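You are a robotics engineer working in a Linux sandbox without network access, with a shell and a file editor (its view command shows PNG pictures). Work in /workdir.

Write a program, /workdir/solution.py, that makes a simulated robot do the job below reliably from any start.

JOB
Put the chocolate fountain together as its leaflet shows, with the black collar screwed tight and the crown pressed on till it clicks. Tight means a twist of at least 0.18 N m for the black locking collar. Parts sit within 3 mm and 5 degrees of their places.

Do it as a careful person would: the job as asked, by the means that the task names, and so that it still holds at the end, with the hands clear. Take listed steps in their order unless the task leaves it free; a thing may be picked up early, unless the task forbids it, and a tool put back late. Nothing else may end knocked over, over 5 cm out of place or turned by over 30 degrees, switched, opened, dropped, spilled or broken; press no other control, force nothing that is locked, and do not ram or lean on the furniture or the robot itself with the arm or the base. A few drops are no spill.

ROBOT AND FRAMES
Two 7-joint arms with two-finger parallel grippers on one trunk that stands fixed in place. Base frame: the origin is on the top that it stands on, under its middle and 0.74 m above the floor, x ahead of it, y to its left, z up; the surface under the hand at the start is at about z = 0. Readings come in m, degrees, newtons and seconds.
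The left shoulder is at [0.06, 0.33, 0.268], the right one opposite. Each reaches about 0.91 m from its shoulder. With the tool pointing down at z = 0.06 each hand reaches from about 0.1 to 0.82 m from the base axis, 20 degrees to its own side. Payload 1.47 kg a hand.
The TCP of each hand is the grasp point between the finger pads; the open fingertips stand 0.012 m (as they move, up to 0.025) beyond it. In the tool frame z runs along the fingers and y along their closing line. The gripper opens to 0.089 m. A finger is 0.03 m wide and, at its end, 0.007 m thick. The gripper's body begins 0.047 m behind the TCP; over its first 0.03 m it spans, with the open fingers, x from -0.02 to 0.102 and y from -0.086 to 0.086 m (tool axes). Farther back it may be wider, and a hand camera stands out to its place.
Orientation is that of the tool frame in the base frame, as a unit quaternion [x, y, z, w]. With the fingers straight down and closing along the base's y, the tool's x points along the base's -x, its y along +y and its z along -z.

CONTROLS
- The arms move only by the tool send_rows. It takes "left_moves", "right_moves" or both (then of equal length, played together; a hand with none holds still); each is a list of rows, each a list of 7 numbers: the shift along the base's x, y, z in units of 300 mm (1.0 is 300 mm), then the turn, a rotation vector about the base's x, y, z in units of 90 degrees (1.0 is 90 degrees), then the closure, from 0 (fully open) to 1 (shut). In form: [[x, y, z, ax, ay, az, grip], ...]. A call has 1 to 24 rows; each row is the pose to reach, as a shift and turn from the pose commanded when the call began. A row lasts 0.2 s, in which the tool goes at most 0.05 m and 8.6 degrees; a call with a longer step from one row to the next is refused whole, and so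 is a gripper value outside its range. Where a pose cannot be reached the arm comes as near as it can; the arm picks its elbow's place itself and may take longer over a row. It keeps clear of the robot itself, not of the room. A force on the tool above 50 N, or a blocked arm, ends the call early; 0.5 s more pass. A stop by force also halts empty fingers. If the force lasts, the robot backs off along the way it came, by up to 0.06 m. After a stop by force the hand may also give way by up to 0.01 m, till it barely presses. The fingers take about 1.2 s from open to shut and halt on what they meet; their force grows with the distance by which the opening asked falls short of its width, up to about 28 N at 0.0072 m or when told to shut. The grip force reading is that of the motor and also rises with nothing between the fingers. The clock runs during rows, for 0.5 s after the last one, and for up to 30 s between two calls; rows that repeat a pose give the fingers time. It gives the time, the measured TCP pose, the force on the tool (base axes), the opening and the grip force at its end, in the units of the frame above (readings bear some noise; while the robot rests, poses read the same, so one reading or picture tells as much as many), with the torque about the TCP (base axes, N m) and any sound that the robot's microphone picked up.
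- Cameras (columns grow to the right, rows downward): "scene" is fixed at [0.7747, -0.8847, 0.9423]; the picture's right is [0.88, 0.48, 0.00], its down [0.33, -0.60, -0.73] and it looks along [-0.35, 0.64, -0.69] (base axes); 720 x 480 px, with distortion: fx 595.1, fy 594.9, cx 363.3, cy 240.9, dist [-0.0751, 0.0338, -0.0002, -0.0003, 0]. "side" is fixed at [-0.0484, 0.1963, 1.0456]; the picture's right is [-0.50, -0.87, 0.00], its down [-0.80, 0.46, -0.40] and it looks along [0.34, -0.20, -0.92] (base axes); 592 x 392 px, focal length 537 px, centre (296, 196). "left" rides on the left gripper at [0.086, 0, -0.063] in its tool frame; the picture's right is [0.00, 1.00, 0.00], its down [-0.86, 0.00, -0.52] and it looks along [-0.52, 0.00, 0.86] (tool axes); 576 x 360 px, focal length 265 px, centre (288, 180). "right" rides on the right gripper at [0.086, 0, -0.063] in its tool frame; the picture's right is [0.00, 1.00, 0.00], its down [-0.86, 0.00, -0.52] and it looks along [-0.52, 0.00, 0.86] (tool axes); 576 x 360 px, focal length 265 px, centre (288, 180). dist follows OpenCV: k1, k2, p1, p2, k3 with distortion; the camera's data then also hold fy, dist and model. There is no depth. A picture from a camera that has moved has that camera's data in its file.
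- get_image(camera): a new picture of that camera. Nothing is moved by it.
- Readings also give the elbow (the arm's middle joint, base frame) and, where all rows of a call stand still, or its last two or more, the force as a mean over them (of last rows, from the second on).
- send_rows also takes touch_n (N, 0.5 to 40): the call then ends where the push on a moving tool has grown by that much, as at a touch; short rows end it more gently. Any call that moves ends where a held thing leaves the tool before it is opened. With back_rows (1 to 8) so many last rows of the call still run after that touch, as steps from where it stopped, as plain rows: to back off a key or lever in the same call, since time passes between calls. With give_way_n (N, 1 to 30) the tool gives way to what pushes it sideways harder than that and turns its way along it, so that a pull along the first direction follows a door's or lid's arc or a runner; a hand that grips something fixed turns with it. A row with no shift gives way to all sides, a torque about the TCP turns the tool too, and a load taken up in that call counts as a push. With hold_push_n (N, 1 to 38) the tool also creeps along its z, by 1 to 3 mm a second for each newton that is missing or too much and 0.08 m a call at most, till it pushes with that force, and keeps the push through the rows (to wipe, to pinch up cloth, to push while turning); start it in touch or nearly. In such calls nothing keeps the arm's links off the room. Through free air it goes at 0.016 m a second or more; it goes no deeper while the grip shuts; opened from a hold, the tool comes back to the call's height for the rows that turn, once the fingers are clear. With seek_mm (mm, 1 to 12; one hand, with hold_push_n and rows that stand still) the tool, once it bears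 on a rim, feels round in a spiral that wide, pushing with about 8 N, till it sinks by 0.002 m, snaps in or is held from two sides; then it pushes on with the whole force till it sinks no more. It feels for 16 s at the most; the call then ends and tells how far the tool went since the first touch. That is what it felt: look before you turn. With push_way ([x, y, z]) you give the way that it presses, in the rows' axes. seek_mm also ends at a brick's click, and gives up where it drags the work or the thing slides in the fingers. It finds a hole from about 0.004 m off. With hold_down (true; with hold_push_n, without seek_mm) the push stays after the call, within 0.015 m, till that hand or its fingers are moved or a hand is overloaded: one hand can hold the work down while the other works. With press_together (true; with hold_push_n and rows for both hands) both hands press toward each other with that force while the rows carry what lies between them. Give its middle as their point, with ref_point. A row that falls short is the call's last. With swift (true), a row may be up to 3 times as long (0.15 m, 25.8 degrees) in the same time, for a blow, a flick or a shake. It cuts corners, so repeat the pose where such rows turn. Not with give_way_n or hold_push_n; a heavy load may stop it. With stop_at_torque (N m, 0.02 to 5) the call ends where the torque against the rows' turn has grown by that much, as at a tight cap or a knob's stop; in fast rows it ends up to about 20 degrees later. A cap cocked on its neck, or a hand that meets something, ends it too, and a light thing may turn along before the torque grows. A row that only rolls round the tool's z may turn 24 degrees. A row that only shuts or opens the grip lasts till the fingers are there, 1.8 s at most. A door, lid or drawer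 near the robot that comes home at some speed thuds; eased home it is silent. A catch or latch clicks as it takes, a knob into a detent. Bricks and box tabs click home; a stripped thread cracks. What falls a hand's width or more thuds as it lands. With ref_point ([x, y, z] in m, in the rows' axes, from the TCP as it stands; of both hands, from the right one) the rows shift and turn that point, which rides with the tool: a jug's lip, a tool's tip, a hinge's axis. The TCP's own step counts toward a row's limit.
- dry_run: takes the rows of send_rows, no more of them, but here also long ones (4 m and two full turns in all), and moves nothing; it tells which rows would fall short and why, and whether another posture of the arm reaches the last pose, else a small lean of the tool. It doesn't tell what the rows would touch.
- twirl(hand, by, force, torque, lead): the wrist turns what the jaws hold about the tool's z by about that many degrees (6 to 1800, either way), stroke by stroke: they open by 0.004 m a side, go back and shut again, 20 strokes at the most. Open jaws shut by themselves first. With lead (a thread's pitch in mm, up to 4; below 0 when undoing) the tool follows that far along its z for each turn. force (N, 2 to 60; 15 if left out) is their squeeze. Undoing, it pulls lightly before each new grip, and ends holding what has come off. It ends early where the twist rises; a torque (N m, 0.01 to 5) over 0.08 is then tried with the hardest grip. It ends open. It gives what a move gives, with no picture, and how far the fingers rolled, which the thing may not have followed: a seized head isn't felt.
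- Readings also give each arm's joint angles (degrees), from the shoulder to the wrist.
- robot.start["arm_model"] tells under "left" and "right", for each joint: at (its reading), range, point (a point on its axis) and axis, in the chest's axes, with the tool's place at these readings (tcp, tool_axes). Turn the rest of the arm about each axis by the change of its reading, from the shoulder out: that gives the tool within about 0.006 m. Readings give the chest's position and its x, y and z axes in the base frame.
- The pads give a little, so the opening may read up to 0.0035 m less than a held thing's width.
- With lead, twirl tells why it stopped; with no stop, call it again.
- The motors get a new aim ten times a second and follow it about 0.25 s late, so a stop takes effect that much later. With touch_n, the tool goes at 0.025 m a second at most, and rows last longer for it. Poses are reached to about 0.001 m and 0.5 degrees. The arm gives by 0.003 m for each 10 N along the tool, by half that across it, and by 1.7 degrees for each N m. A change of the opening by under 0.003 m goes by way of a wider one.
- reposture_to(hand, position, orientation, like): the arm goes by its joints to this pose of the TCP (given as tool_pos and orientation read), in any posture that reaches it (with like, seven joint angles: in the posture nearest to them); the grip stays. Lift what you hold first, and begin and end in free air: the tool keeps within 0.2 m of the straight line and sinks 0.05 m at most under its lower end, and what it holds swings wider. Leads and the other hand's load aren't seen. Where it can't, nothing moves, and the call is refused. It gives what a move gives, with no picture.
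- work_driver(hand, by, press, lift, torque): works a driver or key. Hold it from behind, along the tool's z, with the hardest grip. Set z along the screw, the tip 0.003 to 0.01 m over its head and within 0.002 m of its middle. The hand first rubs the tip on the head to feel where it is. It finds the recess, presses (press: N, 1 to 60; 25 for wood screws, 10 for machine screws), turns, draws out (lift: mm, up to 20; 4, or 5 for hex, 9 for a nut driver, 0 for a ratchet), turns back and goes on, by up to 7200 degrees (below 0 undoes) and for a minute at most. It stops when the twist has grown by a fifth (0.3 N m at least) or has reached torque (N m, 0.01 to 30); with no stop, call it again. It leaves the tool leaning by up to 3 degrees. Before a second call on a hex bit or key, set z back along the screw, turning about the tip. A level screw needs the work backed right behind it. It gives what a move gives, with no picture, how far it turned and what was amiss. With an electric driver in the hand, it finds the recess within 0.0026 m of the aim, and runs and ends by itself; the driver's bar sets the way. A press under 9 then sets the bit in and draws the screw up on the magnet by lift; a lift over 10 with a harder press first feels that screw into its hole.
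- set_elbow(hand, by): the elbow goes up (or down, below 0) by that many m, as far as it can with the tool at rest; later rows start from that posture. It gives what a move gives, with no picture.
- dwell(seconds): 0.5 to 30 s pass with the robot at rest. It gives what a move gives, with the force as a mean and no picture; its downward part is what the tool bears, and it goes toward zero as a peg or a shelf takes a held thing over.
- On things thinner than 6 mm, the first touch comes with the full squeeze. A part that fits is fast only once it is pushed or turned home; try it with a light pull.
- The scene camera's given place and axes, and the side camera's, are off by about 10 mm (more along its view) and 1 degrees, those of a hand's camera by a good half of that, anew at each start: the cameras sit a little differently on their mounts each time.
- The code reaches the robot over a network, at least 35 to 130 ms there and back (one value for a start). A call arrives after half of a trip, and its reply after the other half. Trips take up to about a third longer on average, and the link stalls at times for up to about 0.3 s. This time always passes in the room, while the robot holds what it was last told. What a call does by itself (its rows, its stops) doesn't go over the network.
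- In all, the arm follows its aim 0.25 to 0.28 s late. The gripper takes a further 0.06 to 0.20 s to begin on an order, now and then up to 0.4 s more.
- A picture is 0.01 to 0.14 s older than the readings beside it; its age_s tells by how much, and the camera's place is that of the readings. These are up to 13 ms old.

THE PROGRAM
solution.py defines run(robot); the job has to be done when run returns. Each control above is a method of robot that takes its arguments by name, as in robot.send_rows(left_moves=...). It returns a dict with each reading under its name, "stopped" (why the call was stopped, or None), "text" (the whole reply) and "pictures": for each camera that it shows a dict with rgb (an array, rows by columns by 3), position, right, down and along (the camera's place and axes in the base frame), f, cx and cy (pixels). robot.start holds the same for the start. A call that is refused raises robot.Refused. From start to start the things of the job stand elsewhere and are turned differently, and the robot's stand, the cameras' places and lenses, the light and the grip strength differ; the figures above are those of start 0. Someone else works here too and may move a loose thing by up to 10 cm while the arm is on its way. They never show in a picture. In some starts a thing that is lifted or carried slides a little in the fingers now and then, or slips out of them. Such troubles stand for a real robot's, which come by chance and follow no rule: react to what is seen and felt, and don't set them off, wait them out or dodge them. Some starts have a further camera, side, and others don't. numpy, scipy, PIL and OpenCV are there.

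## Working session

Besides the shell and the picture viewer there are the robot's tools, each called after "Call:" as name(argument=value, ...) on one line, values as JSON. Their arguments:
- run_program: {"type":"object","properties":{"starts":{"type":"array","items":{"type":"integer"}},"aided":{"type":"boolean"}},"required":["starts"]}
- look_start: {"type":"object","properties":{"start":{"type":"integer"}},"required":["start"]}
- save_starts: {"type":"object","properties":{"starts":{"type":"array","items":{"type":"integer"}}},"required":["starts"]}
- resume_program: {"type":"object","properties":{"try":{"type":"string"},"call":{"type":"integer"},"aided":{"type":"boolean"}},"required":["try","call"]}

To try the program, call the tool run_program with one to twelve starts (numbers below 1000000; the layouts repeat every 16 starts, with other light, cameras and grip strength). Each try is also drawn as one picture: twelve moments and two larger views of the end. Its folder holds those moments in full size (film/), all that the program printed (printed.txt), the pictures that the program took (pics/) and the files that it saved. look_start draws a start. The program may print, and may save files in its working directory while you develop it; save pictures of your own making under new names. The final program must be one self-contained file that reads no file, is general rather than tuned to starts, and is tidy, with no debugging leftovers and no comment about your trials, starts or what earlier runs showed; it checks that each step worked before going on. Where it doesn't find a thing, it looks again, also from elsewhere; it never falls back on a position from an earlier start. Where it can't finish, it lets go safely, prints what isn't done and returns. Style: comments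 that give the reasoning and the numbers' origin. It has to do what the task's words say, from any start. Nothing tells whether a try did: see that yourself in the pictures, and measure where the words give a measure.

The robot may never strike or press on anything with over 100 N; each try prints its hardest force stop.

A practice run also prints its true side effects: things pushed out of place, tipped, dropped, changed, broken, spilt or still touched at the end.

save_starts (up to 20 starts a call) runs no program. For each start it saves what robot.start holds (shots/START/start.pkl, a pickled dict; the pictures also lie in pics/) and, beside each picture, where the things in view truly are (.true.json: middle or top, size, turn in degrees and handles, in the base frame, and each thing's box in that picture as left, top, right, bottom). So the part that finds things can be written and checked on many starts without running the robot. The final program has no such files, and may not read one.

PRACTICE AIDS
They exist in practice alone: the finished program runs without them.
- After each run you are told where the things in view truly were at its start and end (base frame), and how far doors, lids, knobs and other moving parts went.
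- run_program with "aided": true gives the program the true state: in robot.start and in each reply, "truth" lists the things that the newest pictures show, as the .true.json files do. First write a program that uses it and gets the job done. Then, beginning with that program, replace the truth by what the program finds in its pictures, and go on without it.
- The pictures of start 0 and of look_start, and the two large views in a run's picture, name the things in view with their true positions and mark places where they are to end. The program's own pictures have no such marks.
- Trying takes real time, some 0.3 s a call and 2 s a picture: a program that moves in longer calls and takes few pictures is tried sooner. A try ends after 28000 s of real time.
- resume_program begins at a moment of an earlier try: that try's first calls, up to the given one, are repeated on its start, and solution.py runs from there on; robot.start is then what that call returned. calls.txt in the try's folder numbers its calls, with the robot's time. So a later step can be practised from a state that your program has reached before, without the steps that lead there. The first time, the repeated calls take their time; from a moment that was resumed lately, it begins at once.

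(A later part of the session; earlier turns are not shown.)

View /workdir/dev/v.png

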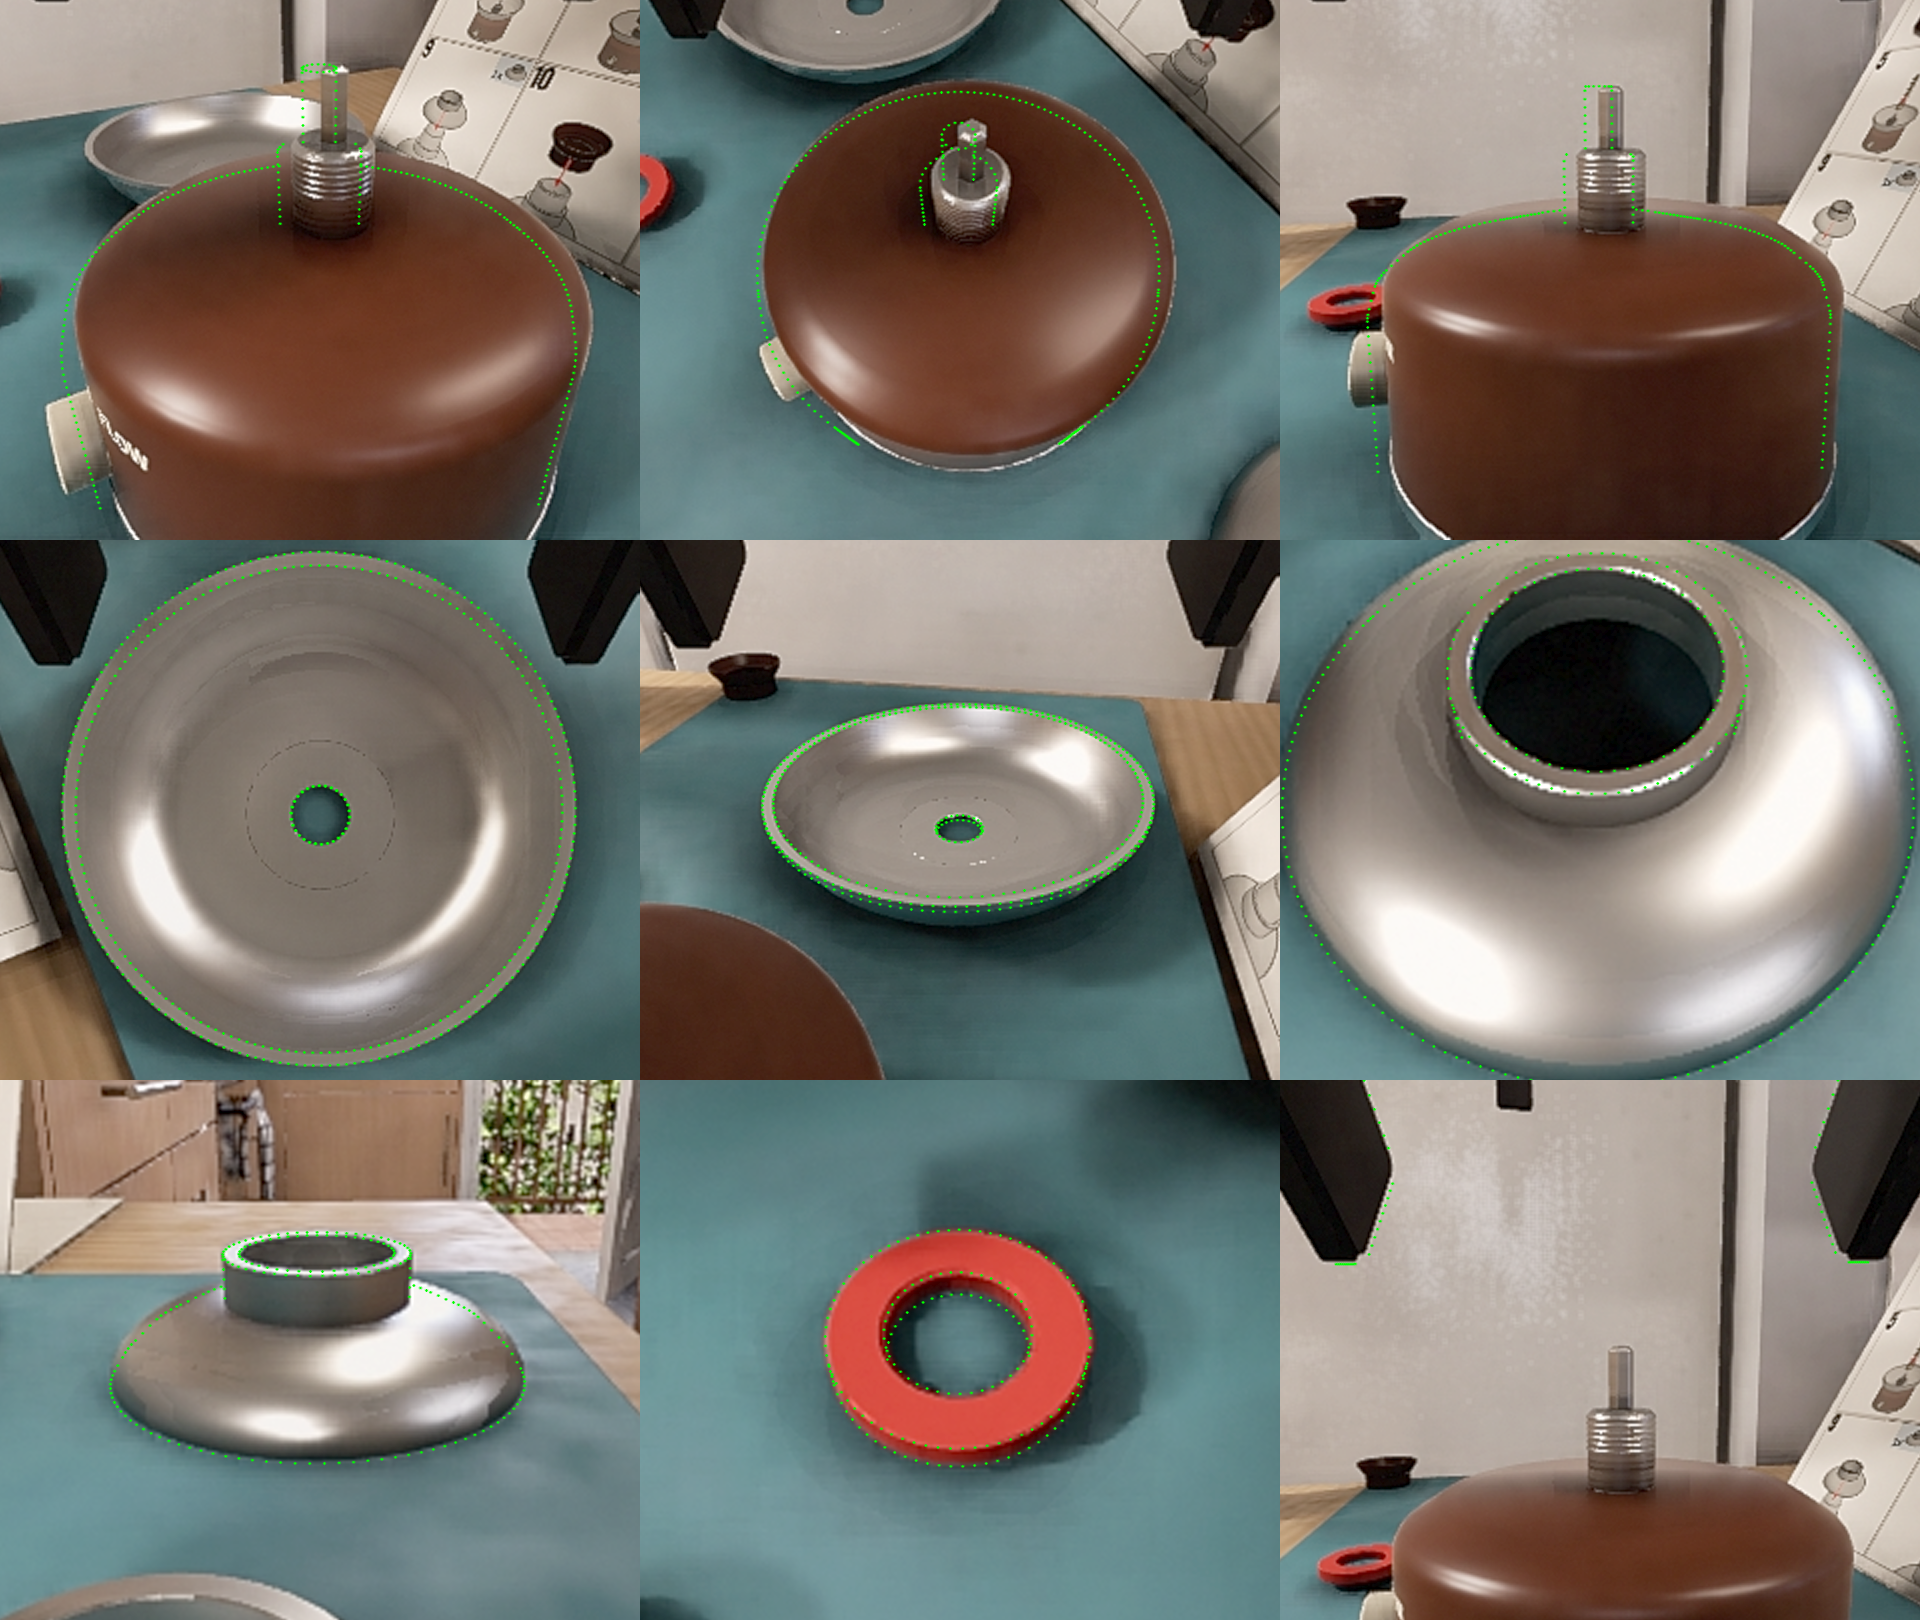

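```bash
cd /workdir && ls -la . src dev runs && wc -l src/* dev/*.py && cat src/a_head.py src/b_arm.py
```

```text
.:
total 44
drwxr-xr-x  8 agent agent  4096 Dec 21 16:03 .
drwxr-xr-x 22 root  root   4096 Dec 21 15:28 ..
drwxr-xr-x  2 agent agent  4096 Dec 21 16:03 dev
drwxr-xr-x  2 agent agent  4096 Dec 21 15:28 pics
drwxr-xr-x  6 agent agent  4096 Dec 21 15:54 runs
drwxr-xr-x 18 agent agent  4096 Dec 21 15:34 shots
-rw-r--r--  1 agent agent 12269 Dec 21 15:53 solution.py
drwxr-xr-x  2 agent agent  4096 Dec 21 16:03 src
drwxr-xr-x  3 agent agent  4096 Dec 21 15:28 start0

dev:
total 12080
drwxr-xr-x 2 agent agent    4096 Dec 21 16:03 .
drwxr-xr-x 8 agent agent    4096 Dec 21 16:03 ..
-rw-r--r-- 1 agent agent    2218 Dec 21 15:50 cal0.py
-rw-r--r-- 1 agent agent    2656 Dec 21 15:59 cal1.py
-rw-r--r-- 1 agent agent    2378 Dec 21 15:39 carve.py
-rw-r--r-- 1 agent agent    1878 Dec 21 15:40 carve2.py
-rw-r--r-- 1 agent agent    1244 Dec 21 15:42 e2.py
-rw-r--r-- 1 agent agent    1068 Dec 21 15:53 e3.py
-rw-r--r-- 1 agent agent    3550 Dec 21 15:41 kin.py
-rw-r--r-- 1 agent agent    1003 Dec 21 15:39 kin0.py
-rw-r--r-- 1 agent agent    2802 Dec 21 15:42 kinlib.py
-rw-r--r-- 1 agent agent    2464 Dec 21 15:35 lib0.py
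-rw-r--r-- 1 agent agent 2182908 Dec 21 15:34 m0.png
-rw-r--r-- 1 agent agent 2252754 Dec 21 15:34 m1.png
-rw-r--r-- 1 agent agent 2257198 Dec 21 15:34 m2.png
-rw-r--r-- 1 agent agent 2211890 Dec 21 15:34 m3.png
-rw-r--r-- 1 agent agent    2046 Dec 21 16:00 meas.py
-rw-r--r-- 1 agent agent     654 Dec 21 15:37 mont.py
-rw-r--r-- 1 agent agent    5935 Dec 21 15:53 plan0.py
-rw-r--r-- 1 agent agent     551 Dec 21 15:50 sheet.py
-rw-r--r-- 1 agent agent     653 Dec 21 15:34 sum.py
-rw-r--r-- 1 agent agent    2293 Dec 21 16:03 t1.py
-rw-r--r-- 1 agent agent     138 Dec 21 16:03 util.py
-rw-r--r-- 1 agent agent 3369085 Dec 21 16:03 v.png
-rw-r--r-- 1 agent agent    1155 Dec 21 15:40 wall.py

runs:
total 24
drwxr-xr-x 6 agent agent 4096 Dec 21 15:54 .
drwxr-xr-x 8 agent agent 4096 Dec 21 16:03 ..
drwxr-xr-x 4 agent agent 4096 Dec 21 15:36 002_start0
drwxr-xr-x 4 agent agent 4096 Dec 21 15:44 003_start0
drwxr-xr-x 4 agent agent 4096 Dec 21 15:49 004_start0
drwxr-xr-x 4 agent agent 4096 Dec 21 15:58 005_start0

src:
total 40
drwxr-xr-x 2 agent agent  4096 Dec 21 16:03 .
drwxr-xr-x 8 agent agent  4096 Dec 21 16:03 ..
-rw-r--r-- 1 agent agent  2842 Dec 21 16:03 a_head.py
-rw-r--r-- 1 agent agent  7301 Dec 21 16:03 b_arm.py
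-rw-r--r-- 1 agent agent  6747 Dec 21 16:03 c_shape.py
-rw-r--r-- 1 agent agent 10025 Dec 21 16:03 d_vision.py
   91 src/a_head.py
  151 src/b_arm.py
  109 src/c_shape.py
  177 src/d_vision.py
   36 dev/cal0.py
   41 dev/cal1.py
   40 dev/carve.py
   28 dev/carve2.py
   20 dev/e2.py
   23 dev/e3.py
   59 dev/kin.py
   19 dev/kin0.py
   52 dev/kinlib.py
   50 dev/lib0.py
   27 dev/meas.py
   10 dev/mont.py
   85 dev/plan0.py
   11 dev/sheet.py
   10 dev/sum.py
   31 dev/t1.py
    2 dev/util.py
   19 dev/wall.py
 1091 total
"""Assemble the chocolate fountain as its leaflet shows.

Order: sealing ring, basin, locking collar (screwed tight), auger, tower, large, medium and small
tier, crown (pressed till it clicks). All of them are round and go down one axis with about 0.6 mm
of play, so each is handled alike: find it by its outline, grip it, measure it in the fingers,
lower it by feel, and look that it sits. Lengths are in m and angles in degrees unless noted.
"""
import itertools

import cv2
import numpy as np
from scipy import ndimage
from scipy.spatial.transform import Rotation

UP = np.array([0.0, 0.0, 1.0])
HANDS = ("right", "left")
OTHER = {"right": "left", "left": "right"}


class Trouble(Exception):
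    """A step did not go as planned."""


# ---------------------------------------------------------------------------------- geometry

def unit(v):
    return np.asarray(v, float) / np.linalg.norm(v, axis=-1, keepdims=True)


def turn(vector):
    """Rotation matrix of a rotation vector given in radians."""
    return Rotation.from_rotvec(vector).as_matrix()


def rot_z(angle):
    c, s = np.cos(np.radians(angle)), np.sin(np.radians(angle))
    o = np.zeros_like(c)
    return np.stack([c, -s, o, s, c, o, o, o, o + 1], -1).reshape(np.shape(angle) + (3, 3))


def rot_y(angle):
    c, s = np.cos(np.radians(angle)), np.sin(np.radians(angle))
    o = np.zeros_like(c)
    return np.stack([c, o, s, o, o + 1, o, -s, o, c], -1).reshape(np.shape(angle) + (3, 3))


def angle_between(a, b):
    return np.degrees(np.arctan2(np.linalg.norm(np.cross(a, b)), np.dot(a, b)))


def swing(a, b):
    """The smallest rotation that takes direction a to direction b."""
    normal = np.cross(a, b)
    if np.linalg.norm(normal) < 1e-9:
        normal = np.cross(a, [0.6, 0.8, 0.0])
    return turn(unit(normal) * np.radians(angle_between(a, b)))


class Pose:
    """A place p and axes R (as columns). A part's pose has p at its foot and z along its axis."""

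    def __init__(self, p=(0, 0, 0), R=np.eye(3)):
        self.p, self.R = np.array(p, float), np.array(R, float)

    def __mul__(self, other):
        return Pose(self.p + self.R @ other.p, self.R @ other.R)

    def inverse(self):
        return Pose(-self.p @ self.R, self.R.T)

    def to_world(self, points):
        return np.asarray(points) @ self.R.T + self.p

    def to_local(self, points):
        return (np.asarray(points) - self.p) @ self.R

    def moved(self, shift):
        return Pose(self.p + shift, self.R)

    def turned(self, rotation, about):
        return Pose(about + rotation @ (self.p - about), rotation @ self.R)

    @property
    def axis(self):
        return self.R[:, 2]


def tool_axes(heading, lean=0.0):
    """Fingers down with the camera looking toward heading; lean swings the fingers that way too."""
    return rot_z(heading) @ rot_y(180.0 - lean)


# ------------------------------------------------------------------------------------- the arms
# The right arm as robot.start["arm_model"] gives it, turned back to all joints at zero: its axes
# run z, y, z, y, z, y, z. The left arm is its mirror image.

SHOULDER = np.array([0.06, -0.33, 0.268])
UPPER_ARM = np.array([0.0525, 0.0, 0.293])
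FOREARM = np.array([-0.0775, 0.0, 0.3425])
WRIST = np.array([-0.076, 0.0, 0.2468])
MIRROR = {"right": np.array([1.0, 1.0, 1.0]), "left": np.array([1.0, -1.0, 1.0])}
TOOL_AT_ZERO = np.diag([-1.0, -1.0, 1.0])
# The joints' ranges less 8 degrees; the elbow stops at 162, where the wrist nears the shoulder.
JOINT_LOW = np.array([-167.0, -108, -167, 30, -167, -87, -167])
JOINT_HIGH = np.array([167.0, 110, 167, 162, 167, 170, 167])

# The links' shells as capsules (from, to, radius; mm in each link's frame), as pictures show them.
LINK_SHELLS = (
    [((0, 0, -100), (0, 0, 0), 48), ((0, 30, 0), (0, 30, 0), 50)],
    [((0, 85, 0), (0, 80, 130), 46), ((0, 40, 140), (0, 0, 150), 47), ((0, 0, 190), (0, 0, 190), 47)],
    [((15, 0, 230), (52, 15, 293), 48), ((52, -20, 293), (52, -20, 293), 47)],
    [((0, -78, 0), (-77, -75, 107), 45), ((-77, -35, 112), (-77, 0, 117), 45),
     ((-77, 0, 150), (-77, 0, 177), 44)],
    [((0, 0, -130), (0, -10, -115), 44), ((0, -45, -85), (0, -62, -35), 33), ((0, -55, 0), (0, -20, 0), 42)],
    [((0, 10, 0), (-76, 0, 0), 48), ((-76, 0, 35), (-76, 0, 90), 48)],
)
# The gripper's body, the box on its back, and the camera on its stalk (mm, tool frame).
HAND_SHELLS = [((0, -28, -69), (0, 28, -69), 26), ((0, -22, -95), (0, 22, -95), 33),
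               ((0, -10, -130), (0, 10, -130), 41), ((-45, 0, -92), (-45, 0, -108), 21),
               ((45, 0, -117), (80, 0, -92), 9), ((94, 0, -83), (94, 0, -83), 21)]
FULL_GAP = 0.089
FINGER_HALF_WIDTH = 0.016
CAMERA_MOUNT = Pose((0.086, 0.0, -0.063), rot_y(-31.15) @ rot_z(90.0))


def balls(capsules):
    """Rows (x, y, z, radius) in m of balls strung along capsules given in mm."""
    rows = [[*centre, radius] for a, b, radius in capsules
            for centre in np.linspace(a, b, int(np.ceil(np.linalg.norm(np.subtract(a, b)) / radius)) + 1)]
    return np.array(rows) / 1000


LINK_BALLS = [balls(shells) for shells in LINK_SHELLS]
LINK_OF_BALL = np.concatenate([[i] * len(b) for i, b in enumerate(LINK_BALLS)])
LINK_RADII = np.concatenate(LINK_BALLS)[:, 3]


def fingertip(gap):
    """How far the fingertips stand beyond the TCP: they swing on links of 55 mm, 12 mm when open."""
    sideways = 0.0355 - (FULL_GAP - gap) / 2
    return 0.012 + np.sqrt(0.055 ** 2 - sideways ** 2) - 0.042


def hand_balls(gap):
    """The gripper as balls in the tool frame, with the fingers this far apart."""
    tip, inner = 1000 * fingertip(gap), 500 * gap
    knuckle = (52 + 0.38 * 1000 * gap - 5, -38 - 0.3 * 1000 * gap)
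    capsules = list(HAND_SHELLS)
    for side in (1, -1):
        for back, thick in ((3.5, 3.5), (9, 3.5), (17, 6), (27, 6), (37, 6)):
            y, x = side * (inner + thick), 16 - thick
            capsules.append(((-x, y, tip - back), (x, y, tip - back), thick))
        capsules.append(((0, side * (inner + 12), tip - 48), (0, side * knuckle[0], knuckle[1]), 12))
    return balls(capsules)


def link_frames(q):
    """Axes and origins of the right arm's seven links for joint angles q (any leading shape)."""
    q = np.asarray(q, float)
    axes = [rot_z(q[..., 0])]
    for j in range(1, 7):
        axes.append(axes[-1] @ (rot_y if j % 2 else rot_z)(q[..., j]))
    shoulder = np.broadcast_to(SHOULDER, q.shape[:-1] + (3,))
    elbow = shoulder + axes[2] @ UPPER_ARM
    wrist = elbow + axes[3] @ FOREARM
    return axes, [shoulder, shoulder, shoulder, elbow, wrist, wrist, wrist + axes[5] @ WRIST]


def mirrored(hand, p, R):
    m = MIRROR[hand]
    return p * m, R * m * m[:, None]


def forward(hand, q):
    """Place and axes of the tool."""
    axes, origins = link_frames(q)
    return mirrored(hand, origins[6], axes[6] @ TOOL_AT_ZERO)


def arm_centres(hand, q):
    axes, origins = link_frames(q)
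    return np.concatenate([origins[i][..., None, :] + b[:, :3] @ np.swapaxes(axes[i], -1, -2)
                           for i, b in enumerate(LINK_BALLS)], -2) * MIRROR[hand]


def postures(hand, tool):
    """Joint angles that put the tool at this pose, one set for every 3 degrees of the last joint.

    The last joint fixes the wrist point, its distance from the shoulder fixes the elbow angle, and
    the forearm must then stand square to the wrist's hinge.
    """
    p, R = mirrored(hand, tool.p, tool.R)
    q7 = np.arange(-165.0, 166.0, 3.0)
    R6 = R @ TOOL_AT_ZERO @ rot_z(-q7)
    reach, hinge = p - R6 @ WRIST - SHOULDER, R6[:, :, 1]
    a, b = np.linalg.norm(UPPER_ARM), np.linalg.norm(FOREARM)
    found = []
    with np.errstate(invalid="ignore", divide="ignore"):
        bend = np.arccos(((reach ** 2).sum(1) - a * a - b * b) / (2 * a * b))
        q4 = np.degrees(bend + np.arctan2(UPPER_ARM[0], UPPER_ARM[2]) - np.arctan2(FOREARM[0], FOREARM[2]))
        in_forearm = rot_y(-q4) @ UPPER_ARM + FOREARM
        flat = reach - (reach * hinge).sum(1, keepdims=True) * hinge
        cosine = in_forearm[:, 2:] / np.linalg.norm(flat, axis=1, keepdims=True)
        for elbow_side in (1, -1):
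            z = cosine * unit(flat) + elbow_side * np.sqrt(1 - cosine ** 2) * np.cross(hinge, unit(flat))
            x = (reach - in_forearm[:, 2:] * z) / in_forearm[:, :1]
            R4 = np.stack([x, np.cross(z, x), z], -1)
            R3, rest = R4 @ rot_y(-q4), np.swapaxes(R4, 1, 2) @ R6
            for s in (1, -1):
                q1, q2, q3, q5, q6 = np.degrees([
                    np.arctan2(s * R3[:, 1, 2], s * R3[:, 0, 2]), s * np.arccos(R3[:, 2, 2]),
                    np.arctan2(s * R3[:, 2, 1], -s * R3[:, 2, 0]),
                    np.arctan2(-rest[:, 0, 1], rest[:, 1, 1]), np.arctan2(-rest[:, 2, 0], rest[:, 2, 2])])
                found.append(np.stack([q1, q2, q3, q4, q5, q6, q7], 1))
        found = np.concatenate(found)
        return found[((found > JOINT_LOW) & (found < JOINT_HIGH)).all(1)]


def follow(hand, q, tool):
    """The postures on a straight way to this pose with the least joint motion, as rows are played.

    None if the way leaves the joints' ranges or crosses a singular posture.
    """
    p, R = mirrored(hand, tool.p, tool.R)
    p0, R0 = forward("right", q)
    twist = Rotation.from_matrix(R @ R0.T).as_rotvec()
    steps = int(max(np.linalg.norm(p - p0) / 0.012, np.linalg.norm(twist) / 0.08)) + 1
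    way = [np.array(q, float)]
    for share in np.arange(1, steps + 1) / steps:
        q, aim = way[-1], turn(twist * share) @ R0
        for _ in range(2):
            axes, origins = link_frames(q)
            hinges = np.array([axes[j][:, 1 if j % 2 else 2] for j in range(7)])
            jacobian = np.hstack([np.cross(hinges, origins[6] - np.array(origins)), hinges]).T
            miss = np.r_[p0 + (p - p0) * share - origins[6],
                         Rotation.from_matrix(aim @ (axes[6] @ TOOL_AT_ZERO).T).as_rotvec()]
            q = q + np.degrees(np.linalg.pinv(jacobian) @ miss)
        if np.abs(q - way[-1]).max() > 14 or (q < JOINT_LOW - 5).any() or (q > JOINT_HIGH + 3).any():
            return None
        way.append(q)
    return np.array(way)
```

```bash
cd /workdir && cat src/c_shape.py src/d_vision.py
```

```text
# ------------------------------------------------------------------------------------ the parts

class Shape:
    """A round part, given by its section: corners (radius, height, trust) in mm, anticlockwise.

    Trust is how sharply the edge at that corner, and the flank after it, show in pictures.
    """
    CELL, PAD = 0.00025, 0.02

    def __init__(self, colour, corners):
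        corners = np.array(corners, float)
        self.colour, self.section, self.trust = colour, corners[:, :2] / 1000, corners[:, 2]
        self.radius, self.height = self.section.max(0)
        self.flanks = np.roll(self.section, -1, 0) - self.section
        self.normals = unit(self.flanks[:, ::-1] * [1, -1])
        size = np.int32((np.array([self.height + self.PAD, self.radius]) + self.PAD) / self.CELL)
        solid = cv2.fillPoly(np.zeros(size, np.uint8),
                             [np.int32(np.round((self.section + [0, self.PAD]) / self.CELL))], 1)
        self.depth = (ndimage.distance_transform_edt(solid == 0)
                      - ndimage.distance_transform_edt(solid)) * self.CELL

    def distance(self, points):
        """Signed distance from the part's surface, for points in its frame."""
        r = np.hypot(points[..., 0], points[..., 1]) / self.CELL
        z = (points[..., 2] + self.PAD) / self.CELL
        column, row = np.minimum(r, self.depth.shape[1] - 1), np.clip(z, 0, self.depth.shape[0] - 1)
        near = self.depth[np.int32(row + 0.49), np.int32(column + 0.49)]
        beyond = np.hypot(r - column, z - row) * self.CELL
        return np.where(beyond > 0, np.hypot(beyond + self.PAD, np.sqrt(np.abs(near ** 2 - self.PAD ** 2))), near)

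    def hides(self, points, eye):
        """Which points (in the part's frame) its body hides from the eye."""
        ways = unit(eye - points)
        nearest = ((UP * self.height / 2 - points) * ways).sum(1)
        span = np.hypot(self.radius, self.height / 2)
        hidden = np.linalg.norm(points + nearest[:, None] * ways - UP * self.height / 2, axis=1) < span
        first = np.maximum(nearest[hidden] - span, 0.001)
        last = np.clip(nearest[hidden] + span, first, np.linalg.norm(eye - points[hidden], axis=1))
        along = np.linspace(first, last, int(span / 0.001) + 10, axis=1)[..., None]
        hidden[hidden] = self.distance(points[hidden, None] + along * ways[hidden, None]).min(1) < -0.0006
        return hidden

    def edges(self, eye, spacing):
        """Points, tangents and trust of the sharp rims and the outline that the eye sees."""
        found = []
        bearing, away = np.arctan2(eye[1], eye[0]), np.hypot(eye[0], eye[1]) + 1e-9
        for i in np.flatnonzero(self.trust):
            (r, z), before, normal, flank = self.section[i], self.normals[i - 1], self.normals[i], self.flanks[i]
            if r > 0 and before[0] * normal[1] - before[1] * normal[0] > 0:
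                phi = np.linspace(0, 2 * np.pi, int(2 * np.pi * r / spacing) + 6, endpoint=False)
                sight = np.stack([away * np.cos(phi - bearing) - r, np.full_like(phi, eye[2] - z)], 1)
                facing = (sight @ before > 0).astype(int) + (sight @ normal > 0)
                phi = phi[(facing == 1) | ((facing == 2) & (before @ normal < 0.5))]
                c, s = np.cos(phi), np.sin(phi)
                found.append(np.stack([r * c, r * s, z + 0 * c, -s, c, 0 * c, i + 0 * c], 1))
            grazing = normal[0] * r - normal[1] * (eye[2] - z)
            if r > 0 and normal[0] > 0 and abs(grazing) < normal[0] * away:
                count = int(np.linalg.norm(flank) / spacing) + 1
                rz = self.section[i] + (np.arange(count)[:, None] + 0.5) / count * flank
                for phi in bearing + np.array([1, -1]) * np.arccos(grazing / (normal[0] * away)):
                    spread = np.array([[np.cos(phi), np.sin(phi), 0], UP])
                    found.append(np.hstack([rz @ spread, np.tile([*unit(flank) @ spread, i], (count, 1))]))
        found = np.concatenate(found)
        found = found[~self.hides(found[:, :3], eye)]
        self.last_index = found[:, 6].astype(int)
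        return found[:, :3], found[:, 3:6], self.trust[found[:, 6].astype(int)]

    def balls(self):
        """Balls (x, y, z, radius) that cover the part, to carry it clear of other things."""
        rows = []
        for (r, z), flank in zip(self.section, self.flanks):
            for share in np.arange(0, 1, 0.02 / np.linalg.norm(flank)):
                r1, z1 = np.array([r, z]) + share * flank
                phi = np.linspace(0, 2 * np.pi, int(r1 / 0.004) + 1, endpoint=False)
                rows += [(r1 * np.cos(a), r1 * np.sin(a), z1, 0.003) for a in phi]
        rows = np.array(rows)
        return rows[np.unique(np.round(rows[:, :3] / 0.018), axis=0, return_index=True)[1]]


def tier(skirt, bore, height):
    """A dome with a neck of 12 mm on top, whose wall is 3.9 mm thick."""
    neck, rise = bore + 3.9, height - 12
    dome = [(neck + (skirt - neck) * r, rise * z) for r, z in ((1, 0), (0.9, 0.25), (0.68, 0.6), (0.33, 0.89))]
    return Shape("steel", [(*corner, 0.3) for corner in dome]
                 + [(neck, rise, 0.5), (neck, height, 0.7), (bore, height, 1), (bore, rise - 2, 0)]
                 + [(r - 2.5, max(z - 2, 0), 0) for r, z in dome[::-1]])


# The sections were measured in close pictures of the parts, to about 0.3 mm.
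SHAPES = {
    "base": Shape("brown", [(0, 4, 0), (70, 4, 0), (70, 9, 0.5), (70, 55, 0.5), (68, 62, 0.5), (62, 67, 0.5),
                            (30, 75, 0.2), (11, 75, 1), (11, 97.5, 0.5), (9.5, 99, 0), (4.2, 99, 1),
                            (4.2, 119.5, 0.5), (0, 119.5, 0)]),
    "ring": Shape("red", [(11.7, 0, 0.5), (20.9, 0, 1), (20.9, 6, 1), (11.7, 6, 0.5)]),
    "basin": Shape("steel", [(11.75, 0, 0.3), (55, 0, 0), (72, 9, 0), (82, 22, 0), (85, 30, 0), (87.8, 30.5, 0.5),
                             (87.8, 33, 1), (83.3, 33, 0.5), (79, 23, 0), (69, 11, 0), (53, 3, 0), (11.75, 3, 1)]),
    "collar": Shape("black", [(11.5, 0, 0.3), (17.6, 0, 1), (17.6, 15, 1), (11.5, 15, 0.5)]),
    "auger": Shape("cream", [(0, 0, 0), (12, 0, 1), (12, 21, 0.7), (4.8, 21, 0.7), (4.8, 128, 1), (0, 128, 0)]),
    "tower": Shape("steel", [(19, 0, 0.7), (23.5, 0, 1), (23.5, 44, 0.5), (20.8, 44, 1), (20.8, 83, 0.5),
                             (18.2, 83, 1), (18.2, 119, 0.5), (15.6, 119, 1), (15.6, 150, 1), (13, 150, 1),
                             (13, 22, 0), (19, 18, 0)]),
    "large tier": tier(63, 21.4, 31),
    "medium tier": tier(51.5, 18.8, 30),
    "small tier": tier(39.5, 16.3, 28),
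    "crown": Shape("dark", [(16.3, 0, 0.3), (20.3, 0, 0.7), (20.3, 12, 0.7), (26.9, 24, 1), (24.5, 24, 0),
                            (20.5, 15, 0), (16.3, 15, 0.3)]),
}


# --------------------------------------------------------------------------------------- seeing

class View:
    """A hand camera's picture. mounts[hand] is where that camera truly sits, from its stated pose."""

    def __init__(self, picture, hand, gap, robot_balls, mounts):
        self.rgb, self.hand, self.gap, self.mounts = picture["rgb"], hand, gap, mounts
        u, _, vt = np.linalg.svd(np.stack([picture["right"], picture["down"], picture["along"]], 1))
        self.stated = Pose(picture["position"], u @ vt)
        self.tool = self.stated * CAMERA_MOUNT.inverse()
        # The stated centre counts from the picture's corner, OpenCV from the first pixel's middle.
        self.focal, self.centre = picture["f"], np.array([picture["cx"], picture["cy"]]) - 0.5
        self.robot_balls = robot_balls
        # The root lifts the dark parts' edges, which are as sharp as any but faint.
        lifted = cv2.GaussianBlur(np.sqrt(np.float32(self.rgb) / 255 + 0.02) * 255, (0, 0), 0.6)
        self.slopes = [cv2.Sobel(lifted, -1, 1 - k, k, scale=1 / 8) for k in (0, 1)]
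        self.refresh()

    def refresh(self):
        """Take up the newest calibration, and mark what the robot itself hides."""
        self.eye = self.stated * self.mounts[self.hand]
        self.open = np.ones(self.rgb.shape[:2], np.uint8)
        for *centre, radius in self.robot_balls:
            (u, v), depth = self.project(np.array(centre))
            if depth > radius:
                stretch = np.hypot(self.focal, np.linalg.norm([u, v] - self.centre))
                cv2.circle(self.open, (int(u), int(v)), int(stretch * radius / depth), 0, -1)
        tip, inner = fingertip(self.gap), self.gap / 2
        for side, (thick, end) in itertools.product((1, -1), ((0.007, tip), (0.013, tip - 0.011), (0.03, tip - 0.05))):
            box = itertools.product((-0.017, 0.017), side * np.array([inner - 0.0007, inner + thick + 0.001]),
                                    (end + 0.001, -0.047))
            corners = self.project(self.tool.to_world(list(box)))[0]
            cv2.fillConvexPoly(self.open, cv2.convexHull(np.int32(np.round(corners))), 0)
        self.open[[0, 1, -2, -1]] = self.open[:, [0, 1, -2, -1]] = 0

    def project(self, points):
        local = self.eye.to_local(points)
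        depth = local[..., 2]
        return local[..., :2] / np.maximum(depth, 0.01)[..., None] * self.focal + self.centre, depth

    def sees(self, points):
        pixels, depth = self.project(points)
        column, row = np.moveaxis(np.int32(np.clip(pixels + 0.5, 0, np.array(self.open.shape[::-1]) - 1)), -1, 0)
        return (self.open[row, column] > 0) & (depth > 0.02)

    def contrast(self, pixels, normals):
        """The change of colour per pixel across edges with these normals, less half that along them."""
        gx, gy = (cv2.remap(s, np.float32(pixels), None, cv2.INTER_LINEAR) for s in self.slopes)
        nx, ny = np.float32(normals.T)[:, :, None, None]
        across, along = gx * nx + gy * ny, gy * nx - gx * ny
        return np.maximum(np.sqrt((across ** 2).sum(-1)) - 0.5 * np.sqrt((along ** 2).sum(-1)), 0)


class Trace:
    """Edges of a model as one view should show them."""
    FAINT = 5.0  # contrast at which an edge counts half; grain and soft shadows stay under it

    def __init__(self, view, points, tangents, trust):
        self.view, self.points, self.trust = view, points, trust
        self.pixels, self.depth = view.project(points)
        ahead = view.project(points + 1e-4 * tangents)[0] - self.pixels + 1e-12
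        self.normals = unit(ahead)[:, ::-1] * [1, -1]

    @classmethod
    def of_part(cls, view, name, pose, others=(), every=2.0):
        """One point for so many pixels of edge; others are (name, pose) of things that may hide it."""
        shape = SHAPES[name]
        eye = pose.to_local(view.eye.p)
        points, tangents, trust = shape.edges(eye, every * np.linalg.norm(eye - UP * shape.height / 2) / view.focal)
        points, tangents = pose.to_world(points), tangents @ pose.R.T
        keep = view.sees(points)
        for other, place in others:
            keep[keep] = ~SHAPES[other].hides(place.to_local(points[keep]), place.to_local(view.eye.p))
        trace = cls(view, points[keep], tangents[keep], trust[keep])
        trace.index = shape.last_index[keep]
        return trace

    @classmethod
    def of_fingers(cls, view):
        """The straight edges of the open fingers' outline."""
        tip, inner = fingertip(view.gap), view.gap / 2
        points, tangents = [], []
        for side, (a, b) in itertools.product((1, -1), FINGER_EDGES):
            a, b = ((np.array(end) / 1000 + [0, inner, tip]) * [1, side, 1] for end in (a, b))
            points += list(np.linspace(a, b, 10))
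            tangents += [unit(b - a)] * 10
        return cls(view, view.tool.to_world(points), np.array(tangents) @ view.tool.R.T, np.ones(len(points)))

    def support(self, shifts):
        """For each shift of the model, the trust of the points that then lie on an edge."""
        if not len(self.points):
            return np.zeros(len(shifts))
        contrast = self.view.contrast(self.view.project(self.points[:, None] + shifts)[0], self.normals)
        return self.trust @ (contrast / (contrast + self.FAINT))

    def misses(self, reach):
        """How far (pixels, along the normal) the best edge within reach lies, and its strength (0 to 1)."""
        steps = np.arange(-reach - 0.5, reach + 0.6, 0.5)
        contrast = self.view.contrast(self.pixels[:, None] + steps[:, None] * self.normals[:, None], self.normals)
        before, here, after = contrast[:, :-2], contrast[:, 1:-1], contrast[:, 2:]
        strength = np.where((here > before) & (here >= after), here / (here + self.FAINT), 0)
        best = np.arange(len(here)), np.argmax(strength ** 2 * np.exp(-(steps[1:-1] / reach) ** 2), 1)
        vertex = (after - before)[best] / (4 * (2 * here - before - after)[best] + 1e-6)
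        return steps[1:-1][best[1]] + np.clip(vertex, -0.25, 0.25), strength[best]

    def rates(self):
        """Pixels along the normal for each m that a point moves, in base axes."""
        slant = ((self.pixels - self.view.centre) * self.normals).sum(1, keepdims=True)
        return np.hstack([self.normals * self.view.focal, -slant]) / self.depth[:, None] @ self.view.eye.R.T


# Pieces of a finger's outline (mm; across, outward from the pad, beyond the tip).
FINGER_EDGES = (((-15.5, 0, -28), (-15.5, 0, -5)), ((-11, 0, 0), (11, 0, 0)),
                ((14.5, 1.5, -0.7), (14.5, 5, -0.7)), ((15, 12, -30), (15, 12, -14)))
# A hand camera's stated pose is steady to 0.15 mm and 0.04 degrees, its mount off by 6 mm and 0.6.
VIEW_NOISE = np.array([0.00015] * 3 + [0.0007] * 3)
MOUNT_ERROR = np.array([0.006] * 3 + [0.01] * 3)


def grid(reach, step, heights=(0.0,)):
    """Level shifts within a disc, at each of the heights."""
    line = np.arange(-int(reach / step), int(reach / step) + 1) * step
    return np.array([s for s in itertools.product(line, line, heights) if np.hypot(s[0], s[1]) <= reach + 1e-9])


def agreement(traces, shifts=np.zeros((1, 3))):
    """For each shift, the share of the model's edges that the pictures bear out."""
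    # The added trust keeps a few lucky points of a part that is barely in view from counting.
    return sum(t.support(shifts) for t in traces) / (sum(t.trust.sum() for t in traces) + 8)


def adjust(views, poses, doubt, others=(), calibrate=False, reaches=(3, 3, 2, 2, 1.5)):
    """Least squares of the parts' poses (a dict by name) on the views' edges; returns the new poses.

    doubt is a matrix whose columns are the ways a part may be off: shift (m) and tilt (radians) about
    its middle. With calibrate, the mount of the views' camera is fitted too, held by the fingers' edges.
    """
    poses, free = dict(poses), doubt.shape[1]
    first_mount = free * len(poses)
    size = first_mount + 6 + 6 * len(views)
    so_far = np.zeros(size)
    middle = {name: UP * SHAPES[name].height / 2 for name in poses}
    for reach in reaches:
        normal, pull = np.eye(size), -so_far.copy()
        for v, view in enumerate(views):
            for k, name in enumerate(list(poses) + ["fingers"] * calibrate):
                if name == "fingers":
                    trace = Trace.of_fingers(view)
                else:
                    trace = Trace.of_part(view, name, poses[name],
                                          list(others) + [item for item in poses.items() if item[0] != name])
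                if not len(trace.points):
                    continue
                miss, strength = trace.misses(reach)
                rates, rows = trace.rates(), np.zeros((len(miss), size))
                by_eye = -np.hstack([rates @ view.eye.R, np.cross(trace.points - view.eye.p, rates) @ view.eye.R])
                rows[:, first_mount:first_mount + 6] = by_eye * MOUNT_ERROR * calibrate
                if name != "fingers":
                    lever = trace.points - poses[name].to_world(middle[name])
                    rows[:, free * k:free * (k + 1)] = np.hstack([rates, np.cross(lever, rates)]) @ doubt
                    rows[:, first_mount + 6 * (v + 1):first_mount + 6 * (v + 2)] = by_eye * VIEW_NOISE
                weight = trace.trust * strength ** 2 / (1 + (2.5 * miss / reach) ** 2)
                normal += rows.T @ (rows * weight[:, None])
                pull += rows.T @ (weight * miss)
        step = np.linalg.solve(normal, pull)
        so_far[:first_mount] += step[:first_mount]
        for k, name in enumerate(poses):
            change = doubt @ step[free * k:free * (k + 1)]
            poses[name] = poses[name].turned(turn(change[3:]), poses[name].to_world(middle[name])).moved(change[:3])
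        if calibrate:
            change = step[first_mount:first_mount + 6] * MOUNT_ERROR
            views[0].mounts[views[0].hand] *= Pose(change[:3], turn(change[3:]))
            for view in views:
                view.refresh()
    return poses
```

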